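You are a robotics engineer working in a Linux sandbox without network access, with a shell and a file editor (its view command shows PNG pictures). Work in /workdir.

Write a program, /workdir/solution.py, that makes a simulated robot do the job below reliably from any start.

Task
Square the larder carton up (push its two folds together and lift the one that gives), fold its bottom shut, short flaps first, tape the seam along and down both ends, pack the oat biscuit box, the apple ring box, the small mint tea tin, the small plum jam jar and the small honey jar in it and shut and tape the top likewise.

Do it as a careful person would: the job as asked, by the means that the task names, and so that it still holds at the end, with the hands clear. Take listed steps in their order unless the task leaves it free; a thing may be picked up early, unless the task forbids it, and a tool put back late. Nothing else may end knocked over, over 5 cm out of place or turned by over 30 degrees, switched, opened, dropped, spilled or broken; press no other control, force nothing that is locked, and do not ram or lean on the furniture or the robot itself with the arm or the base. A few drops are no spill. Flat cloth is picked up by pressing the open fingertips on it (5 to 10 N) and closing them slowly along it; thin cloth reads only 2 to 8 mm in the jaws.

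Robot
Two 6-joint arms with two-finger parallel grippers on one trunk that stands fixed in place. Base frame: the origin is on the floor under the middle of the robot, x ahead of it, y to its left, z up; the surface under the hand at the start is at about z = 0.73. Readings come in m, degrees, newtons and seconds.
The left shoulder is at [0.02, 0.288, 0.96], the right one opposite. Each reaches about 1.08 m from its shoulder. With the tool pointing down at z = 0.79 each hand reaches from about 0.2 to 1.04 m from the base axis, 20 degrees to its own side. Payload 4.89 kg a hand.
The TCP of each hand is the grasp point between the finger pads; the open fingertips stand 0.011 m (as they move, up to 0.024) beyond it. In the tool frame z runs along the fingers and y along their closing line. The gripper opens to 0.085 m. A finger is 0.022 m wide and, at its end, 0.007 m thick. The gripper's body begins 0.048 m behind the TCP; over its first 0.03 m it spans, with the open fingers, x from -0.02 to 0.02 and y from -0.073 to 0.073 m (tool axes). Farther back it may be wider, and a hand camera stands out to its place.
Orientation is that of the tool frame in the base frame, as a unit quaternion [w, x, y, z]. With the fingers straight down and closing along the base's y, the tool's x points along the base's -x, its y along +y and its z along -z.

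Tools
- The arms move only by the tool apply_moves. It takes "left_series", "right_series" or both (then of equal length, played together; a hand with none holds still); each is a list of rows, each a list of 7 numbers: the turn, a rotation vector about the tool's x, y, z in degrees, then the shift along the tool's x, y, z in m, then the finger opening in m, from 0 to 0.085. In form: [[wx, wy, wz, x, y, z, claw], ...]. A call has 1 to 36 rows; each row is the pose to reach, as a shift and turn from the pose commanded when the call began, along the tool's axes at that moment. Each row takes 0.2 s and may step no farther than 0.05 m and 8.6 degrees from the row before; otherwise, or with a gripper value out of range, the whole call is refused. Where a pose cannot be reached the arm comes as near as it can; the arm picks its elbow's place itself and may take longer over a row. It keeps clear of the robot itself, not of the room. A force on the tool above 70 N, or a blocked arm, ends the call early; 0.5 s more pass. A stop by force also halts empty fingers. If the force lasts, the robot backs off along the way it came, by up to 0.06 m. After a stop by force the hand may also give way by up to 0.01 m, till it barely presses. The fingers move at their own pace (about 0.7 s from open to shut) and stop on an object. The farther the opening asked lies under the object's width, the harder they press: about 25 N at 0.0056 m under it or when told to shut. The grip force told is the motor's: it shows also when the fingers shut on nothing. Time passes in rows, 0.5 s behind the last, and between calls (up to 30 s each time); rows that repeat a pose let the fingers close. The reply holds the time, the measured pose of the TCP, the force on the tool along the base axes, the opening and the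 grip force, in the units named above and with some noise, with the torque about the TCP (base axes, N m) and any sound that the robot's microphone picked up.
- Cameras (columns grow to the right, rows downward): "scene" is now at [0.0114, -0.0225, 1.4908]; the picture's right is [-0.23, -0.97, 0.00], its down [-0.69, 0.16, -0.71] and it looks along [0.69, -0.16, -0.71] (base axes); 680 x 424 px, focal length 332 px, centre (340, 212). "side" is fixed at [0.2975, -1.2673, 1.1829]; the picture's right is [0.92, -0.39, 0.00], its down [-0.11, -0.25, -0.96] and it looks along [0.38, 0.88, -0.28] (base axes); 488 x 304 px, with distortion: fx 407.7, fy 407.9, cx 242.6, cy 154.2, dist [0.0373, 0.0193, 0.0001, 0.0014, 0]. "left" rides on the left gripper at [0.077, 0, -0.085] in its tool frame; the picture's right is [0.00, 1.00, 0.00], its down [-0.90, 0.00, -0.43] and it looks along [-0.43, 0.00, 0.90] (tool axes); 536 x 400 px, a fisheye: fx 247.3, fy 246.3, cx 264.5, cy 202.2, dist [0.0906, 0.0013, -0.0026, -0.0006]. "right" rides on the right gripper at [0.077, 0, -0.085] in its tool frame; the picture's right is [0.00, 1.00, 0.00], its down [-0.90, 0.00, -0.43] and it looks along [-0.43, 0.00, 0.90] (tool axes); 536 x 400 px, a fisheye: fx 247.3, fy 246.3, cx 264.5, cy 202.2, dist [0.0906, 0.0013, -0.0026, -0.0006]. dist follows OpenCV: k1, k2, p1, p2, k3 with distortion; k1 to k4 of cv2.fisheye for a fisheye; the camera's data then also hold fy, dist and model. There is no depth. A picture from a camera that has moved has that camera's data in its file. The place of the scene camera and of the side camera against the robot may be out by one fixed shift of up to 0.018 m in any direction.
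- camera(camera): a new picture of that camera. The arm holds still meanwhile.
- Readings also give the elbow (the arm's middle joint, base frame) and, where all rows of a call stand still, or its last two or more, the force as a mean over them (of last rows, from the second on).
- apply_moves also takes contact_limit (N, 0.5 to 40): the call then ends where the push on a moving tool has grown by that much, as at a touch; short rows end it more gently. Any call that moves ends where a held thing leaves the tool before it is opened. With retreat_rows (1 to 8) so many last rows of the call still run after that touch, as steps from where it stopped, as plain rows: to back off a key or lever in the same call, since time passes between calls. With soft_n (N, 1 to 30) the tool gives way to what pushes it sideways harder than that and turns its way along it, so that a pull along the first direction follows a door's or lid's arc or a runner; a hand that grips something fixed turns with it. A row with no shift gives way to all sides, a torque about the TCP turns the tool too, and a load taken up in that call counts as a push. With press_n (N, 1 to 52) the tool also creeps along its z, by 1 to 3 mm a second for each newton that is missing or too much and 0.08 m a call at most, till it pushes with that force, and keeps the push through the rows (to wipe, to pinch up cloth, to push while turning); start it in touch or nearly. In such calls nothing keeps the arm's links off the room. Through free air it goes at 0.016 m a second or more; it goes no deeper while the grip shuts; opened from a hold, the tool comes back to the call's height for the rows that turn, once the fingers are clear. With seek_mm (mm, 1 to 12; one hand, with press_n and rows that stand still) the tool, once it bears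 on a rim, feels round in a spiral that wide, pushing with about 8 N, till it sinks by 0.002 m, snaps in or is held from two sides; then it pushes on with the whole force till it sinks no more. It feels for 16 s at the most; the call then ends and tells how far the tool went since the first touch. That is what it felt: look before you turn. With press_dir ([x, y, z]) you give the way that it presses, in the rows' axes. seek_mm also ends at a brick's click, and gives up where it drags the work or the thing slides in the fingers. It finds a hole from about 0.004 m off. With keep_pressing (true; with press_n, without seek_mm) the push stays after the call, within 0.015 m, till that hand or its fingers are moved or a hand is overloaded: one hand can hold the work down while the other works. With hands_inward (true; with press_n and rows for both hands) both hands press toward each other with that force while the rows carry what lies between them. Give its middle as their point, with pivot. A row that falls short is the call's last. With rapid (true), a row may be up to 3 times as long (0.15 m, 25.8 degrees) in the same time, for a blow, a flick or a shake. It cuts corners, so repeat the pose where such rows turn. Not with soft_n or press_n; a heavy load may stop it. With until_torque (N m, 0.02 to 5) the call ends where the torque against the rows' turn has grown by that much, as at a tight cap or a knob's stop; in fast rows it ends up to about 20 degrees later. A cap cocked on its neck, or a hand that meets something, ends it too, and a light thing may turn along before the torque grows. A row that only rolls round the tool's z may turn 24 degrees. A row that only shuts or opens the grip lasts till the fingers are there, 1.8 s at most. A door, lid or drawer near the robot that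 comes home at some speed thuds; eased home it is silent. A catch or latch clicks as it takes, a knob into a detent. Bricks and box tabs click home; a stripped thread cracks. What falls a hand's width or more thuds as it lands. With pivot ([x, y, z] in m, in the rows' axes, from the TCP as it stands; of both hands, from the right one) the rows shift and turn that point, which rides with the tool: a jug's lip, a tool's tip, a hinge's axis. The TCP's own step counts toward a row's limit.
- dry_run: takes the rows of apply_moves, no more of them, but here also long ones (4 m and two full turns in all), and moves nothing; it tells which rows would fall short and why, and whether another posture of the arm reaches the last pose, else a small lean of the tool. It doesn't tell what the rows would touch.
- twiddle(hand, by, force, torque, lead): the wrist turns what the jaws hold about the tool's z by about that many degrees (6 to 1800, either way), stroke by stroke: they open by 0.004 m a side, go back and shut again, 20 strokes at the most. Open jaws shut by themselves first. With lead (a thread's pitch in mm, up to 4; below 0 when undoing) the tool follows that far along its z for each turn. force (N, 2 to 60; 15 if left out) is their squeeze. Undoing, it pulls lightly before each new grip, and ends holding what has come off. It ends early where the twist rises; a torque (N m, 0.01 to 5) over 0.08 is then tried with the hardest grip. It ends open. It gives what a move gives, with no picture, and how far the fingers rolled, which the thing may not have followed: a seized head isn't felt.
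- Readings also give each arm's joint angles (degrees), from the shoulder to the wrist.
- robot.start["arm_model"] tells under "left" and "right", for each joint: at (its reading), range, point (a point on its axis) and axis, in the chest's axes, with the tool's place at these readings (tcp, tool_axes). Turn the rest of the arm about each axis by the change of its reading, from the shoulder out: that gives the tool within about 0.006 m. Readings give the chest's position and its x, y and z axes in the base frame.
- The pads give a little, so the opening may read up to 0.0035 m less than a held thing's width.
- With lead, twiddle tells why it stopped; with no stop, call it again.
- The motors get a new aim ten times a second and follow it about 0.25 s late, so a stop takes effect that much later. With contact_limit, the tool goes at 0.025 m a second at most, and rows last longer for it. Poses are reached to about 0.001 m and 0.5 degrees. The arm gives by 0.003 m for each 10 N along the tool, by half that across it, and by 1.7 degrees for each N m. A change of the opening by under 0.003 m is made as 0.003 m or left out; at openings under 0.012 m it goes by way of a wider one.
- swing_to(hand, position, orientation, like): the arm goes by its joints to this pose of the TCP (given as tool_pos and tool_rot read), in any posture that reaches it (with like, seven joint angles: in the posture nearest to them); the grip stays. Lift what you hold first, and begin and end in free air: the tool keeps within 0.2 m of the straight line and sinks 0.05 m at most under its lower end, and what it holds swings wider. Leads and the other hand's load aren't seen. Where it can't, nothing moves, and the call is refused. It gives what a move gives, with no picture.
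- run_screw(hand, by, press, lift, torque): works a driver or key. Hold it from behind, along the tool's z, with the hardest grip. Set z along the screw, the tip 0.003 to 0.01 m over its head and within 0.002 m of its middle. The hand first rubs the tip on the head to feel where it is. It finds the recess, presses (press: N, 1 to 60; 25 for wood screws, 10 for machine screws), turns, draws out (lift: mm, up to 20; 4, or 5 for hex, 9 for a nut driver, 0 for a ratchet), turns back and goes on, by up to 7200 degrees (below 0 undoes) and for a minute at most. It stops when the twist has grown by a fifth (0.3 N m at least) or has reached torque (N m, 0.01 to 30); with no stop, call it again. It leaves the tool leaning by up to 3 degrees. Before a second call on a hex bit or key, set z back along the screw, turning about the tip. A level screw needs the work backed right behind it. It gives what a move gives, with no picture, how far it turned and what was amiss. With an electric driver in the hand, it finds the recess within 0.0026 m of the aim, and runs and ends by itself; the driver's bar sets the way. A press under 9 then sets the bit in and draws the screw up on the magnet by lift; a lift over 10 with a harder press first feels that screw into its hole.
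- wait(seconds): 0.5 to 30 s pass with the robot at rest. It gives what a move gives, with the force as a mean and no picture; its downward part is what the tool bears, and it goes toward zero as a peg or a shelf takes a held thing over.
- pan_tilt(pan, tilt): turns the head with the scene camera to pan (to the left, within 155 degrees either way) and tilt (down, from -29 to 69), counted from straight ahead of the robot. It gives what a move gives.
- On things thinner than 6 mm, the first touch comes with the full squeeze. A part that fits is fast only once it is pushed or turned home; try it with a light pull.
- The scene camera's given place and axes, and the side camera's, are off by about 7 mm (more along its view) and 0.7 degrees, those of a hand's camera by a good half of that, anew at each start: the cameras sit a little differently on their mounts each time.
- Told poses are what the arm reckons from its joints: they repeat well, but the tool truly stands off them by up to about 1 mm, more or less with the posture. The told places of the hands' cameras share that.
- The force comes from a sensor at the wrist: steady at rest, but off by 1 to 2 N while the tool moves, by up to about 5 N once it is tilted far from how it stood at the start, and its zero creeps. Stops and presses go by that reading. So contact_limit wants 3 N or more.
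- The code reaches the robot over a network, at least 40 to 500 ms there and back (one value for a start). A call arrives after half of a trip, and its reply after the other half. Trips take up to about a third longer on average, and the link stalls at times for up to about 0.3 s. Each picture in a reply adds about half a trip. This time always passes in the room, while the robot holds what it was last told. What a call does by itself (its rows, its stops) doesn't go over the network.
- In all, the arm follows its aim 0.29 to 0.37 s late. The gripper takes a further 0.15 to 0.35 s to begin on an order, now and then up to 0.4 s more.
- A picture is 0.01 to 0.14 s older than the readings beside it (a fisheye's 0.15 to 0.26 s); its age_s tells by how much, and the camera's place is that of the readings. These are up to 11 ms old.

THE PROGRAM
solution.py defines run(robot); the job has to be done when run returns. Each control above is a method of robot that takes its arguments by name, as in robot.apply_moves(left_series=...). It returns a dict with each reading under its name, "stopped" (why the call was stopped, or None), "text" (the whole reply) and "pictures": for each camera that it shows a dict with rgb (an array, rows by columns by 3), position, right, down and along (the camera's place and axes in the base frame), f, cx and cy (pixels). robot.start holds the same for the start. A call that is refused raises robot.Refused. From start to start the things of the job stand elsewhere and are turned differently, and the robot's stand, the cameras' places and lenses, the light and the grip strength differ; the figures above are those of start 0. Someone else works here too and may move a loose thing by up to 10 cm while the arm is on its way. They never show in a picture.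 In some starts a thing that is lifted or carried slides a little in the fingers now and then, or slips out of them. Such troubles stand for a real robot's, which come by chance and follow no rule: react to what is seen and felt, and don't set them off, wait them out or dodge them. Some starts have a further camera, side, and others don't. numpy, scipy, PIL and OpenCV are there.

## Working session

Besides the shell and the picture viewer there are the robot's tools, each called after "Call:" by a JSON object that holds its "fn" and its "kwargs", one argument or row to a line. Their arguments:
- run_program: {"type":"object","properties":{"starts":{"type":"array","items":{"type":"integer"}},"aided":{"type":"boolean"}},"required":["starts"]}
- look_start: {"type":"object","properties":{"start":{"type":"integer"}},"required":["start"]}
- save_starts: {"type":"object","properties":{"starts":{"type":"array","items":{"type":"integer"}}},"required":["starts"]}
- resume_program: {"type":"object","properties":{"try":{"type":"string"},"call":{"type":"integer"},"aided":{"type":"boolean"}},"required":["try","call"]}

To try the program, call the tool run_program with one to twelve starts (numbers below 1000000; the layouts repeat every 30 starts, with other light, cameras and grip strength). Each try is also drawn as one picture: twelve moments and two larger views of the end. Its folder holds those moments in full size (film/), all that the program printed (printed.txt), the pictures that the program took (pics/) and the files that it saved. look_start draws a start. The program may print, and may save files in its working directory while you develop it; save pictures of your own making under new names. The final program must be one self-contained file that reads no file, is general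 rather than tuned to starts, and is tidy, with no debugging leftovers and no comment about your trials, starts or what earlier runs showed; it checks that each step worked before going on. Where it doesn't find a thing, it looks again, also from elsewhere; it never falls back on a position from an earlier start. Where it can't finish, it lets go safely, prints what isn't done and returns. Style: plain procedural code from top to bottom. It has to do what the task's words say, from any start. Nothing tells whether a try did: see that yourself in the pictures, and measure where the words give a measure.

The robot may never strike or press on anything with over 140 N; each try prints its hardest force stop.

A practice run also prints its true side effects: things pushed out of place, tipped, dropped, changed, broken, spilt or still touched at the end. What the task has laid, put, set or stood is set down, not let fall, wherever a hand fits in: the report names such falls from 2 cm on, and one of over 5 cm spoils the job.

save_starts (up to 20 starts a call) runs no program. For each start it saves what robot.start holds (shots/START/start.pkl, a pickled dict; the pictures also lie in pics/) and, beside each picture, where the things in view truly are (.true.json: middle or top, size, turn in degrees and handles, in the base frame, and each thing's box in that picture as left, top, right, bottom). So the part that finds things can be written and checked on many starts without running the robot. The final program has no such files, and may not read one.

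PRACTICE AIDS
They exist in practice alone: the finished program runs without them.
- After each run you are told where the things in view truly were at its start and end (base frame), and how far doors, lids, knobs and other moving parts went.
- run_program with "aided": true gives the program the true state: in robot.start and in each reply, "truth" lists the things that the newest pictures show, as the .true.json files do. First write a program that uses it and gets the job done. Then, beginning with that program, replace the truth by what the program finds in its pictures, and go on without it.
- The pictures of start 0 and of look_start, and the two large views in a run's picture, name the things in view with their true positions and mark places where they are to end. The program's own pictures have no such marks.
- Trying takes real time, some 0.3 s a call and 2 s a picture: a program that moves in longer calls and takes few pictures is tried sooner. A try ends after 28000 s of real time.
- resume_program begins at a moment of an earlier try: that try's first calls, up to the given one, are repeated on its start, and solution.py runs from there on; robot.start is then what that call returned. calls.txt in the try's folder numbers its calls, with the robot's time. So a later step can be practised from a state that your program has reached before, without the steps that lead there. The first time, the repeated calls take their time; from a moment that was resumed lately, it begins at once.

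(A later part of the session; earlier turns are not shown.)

View /tmp/v.png

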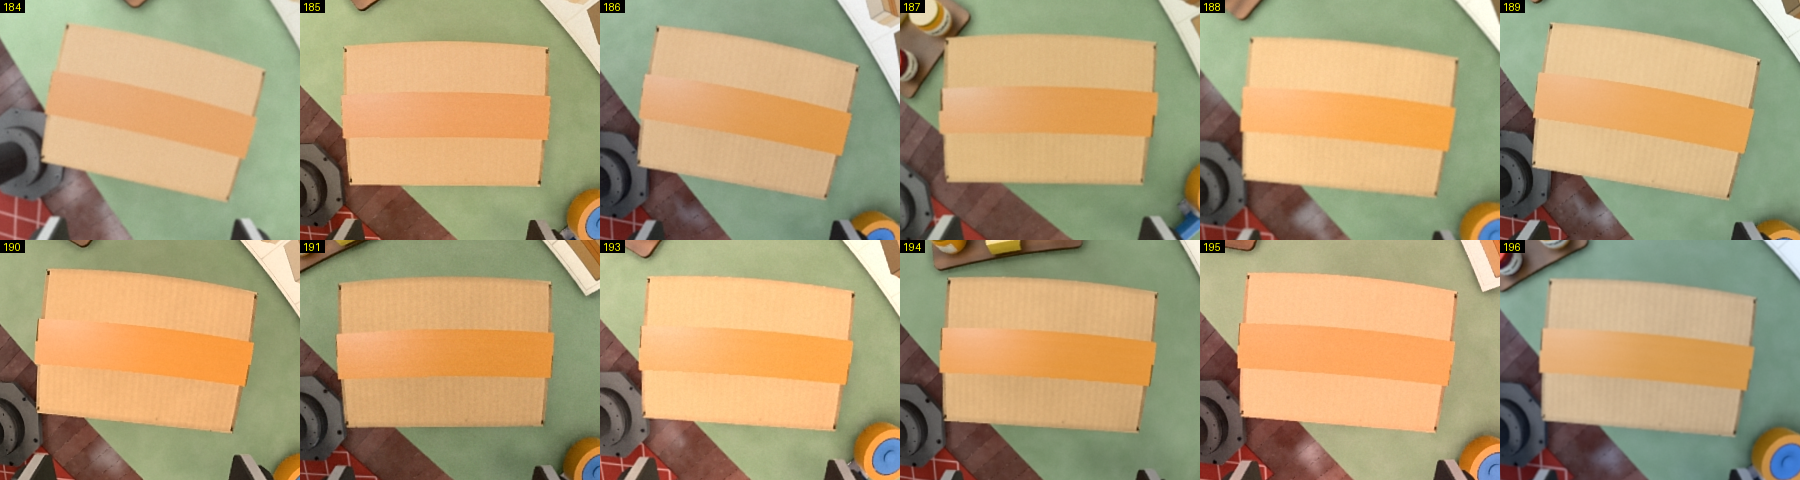

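View /tmp/w.png

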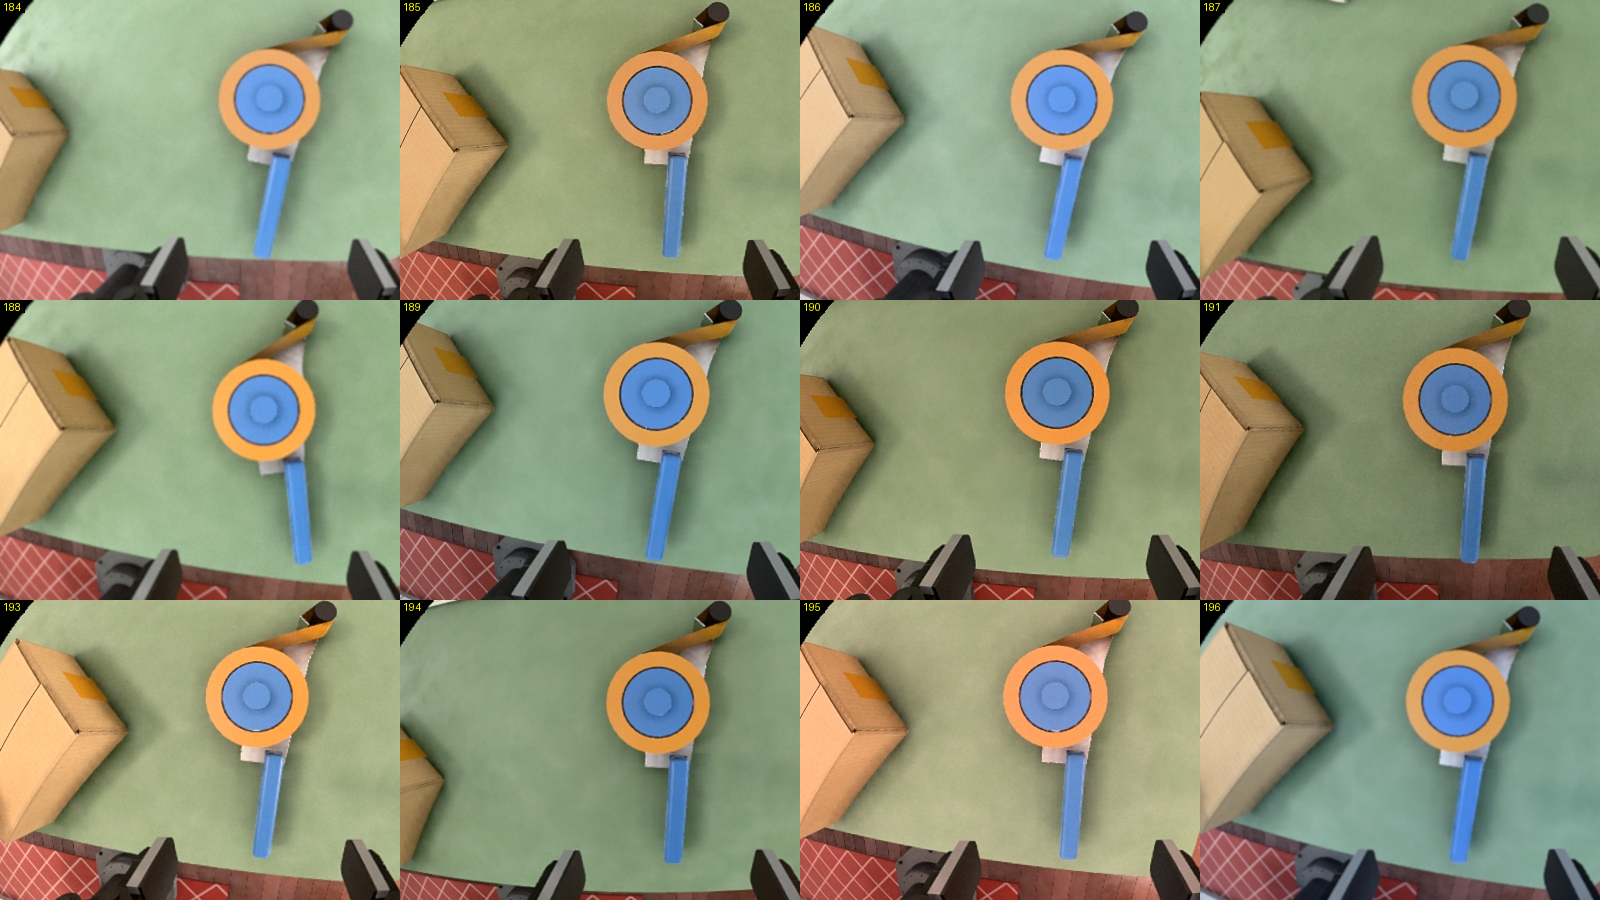

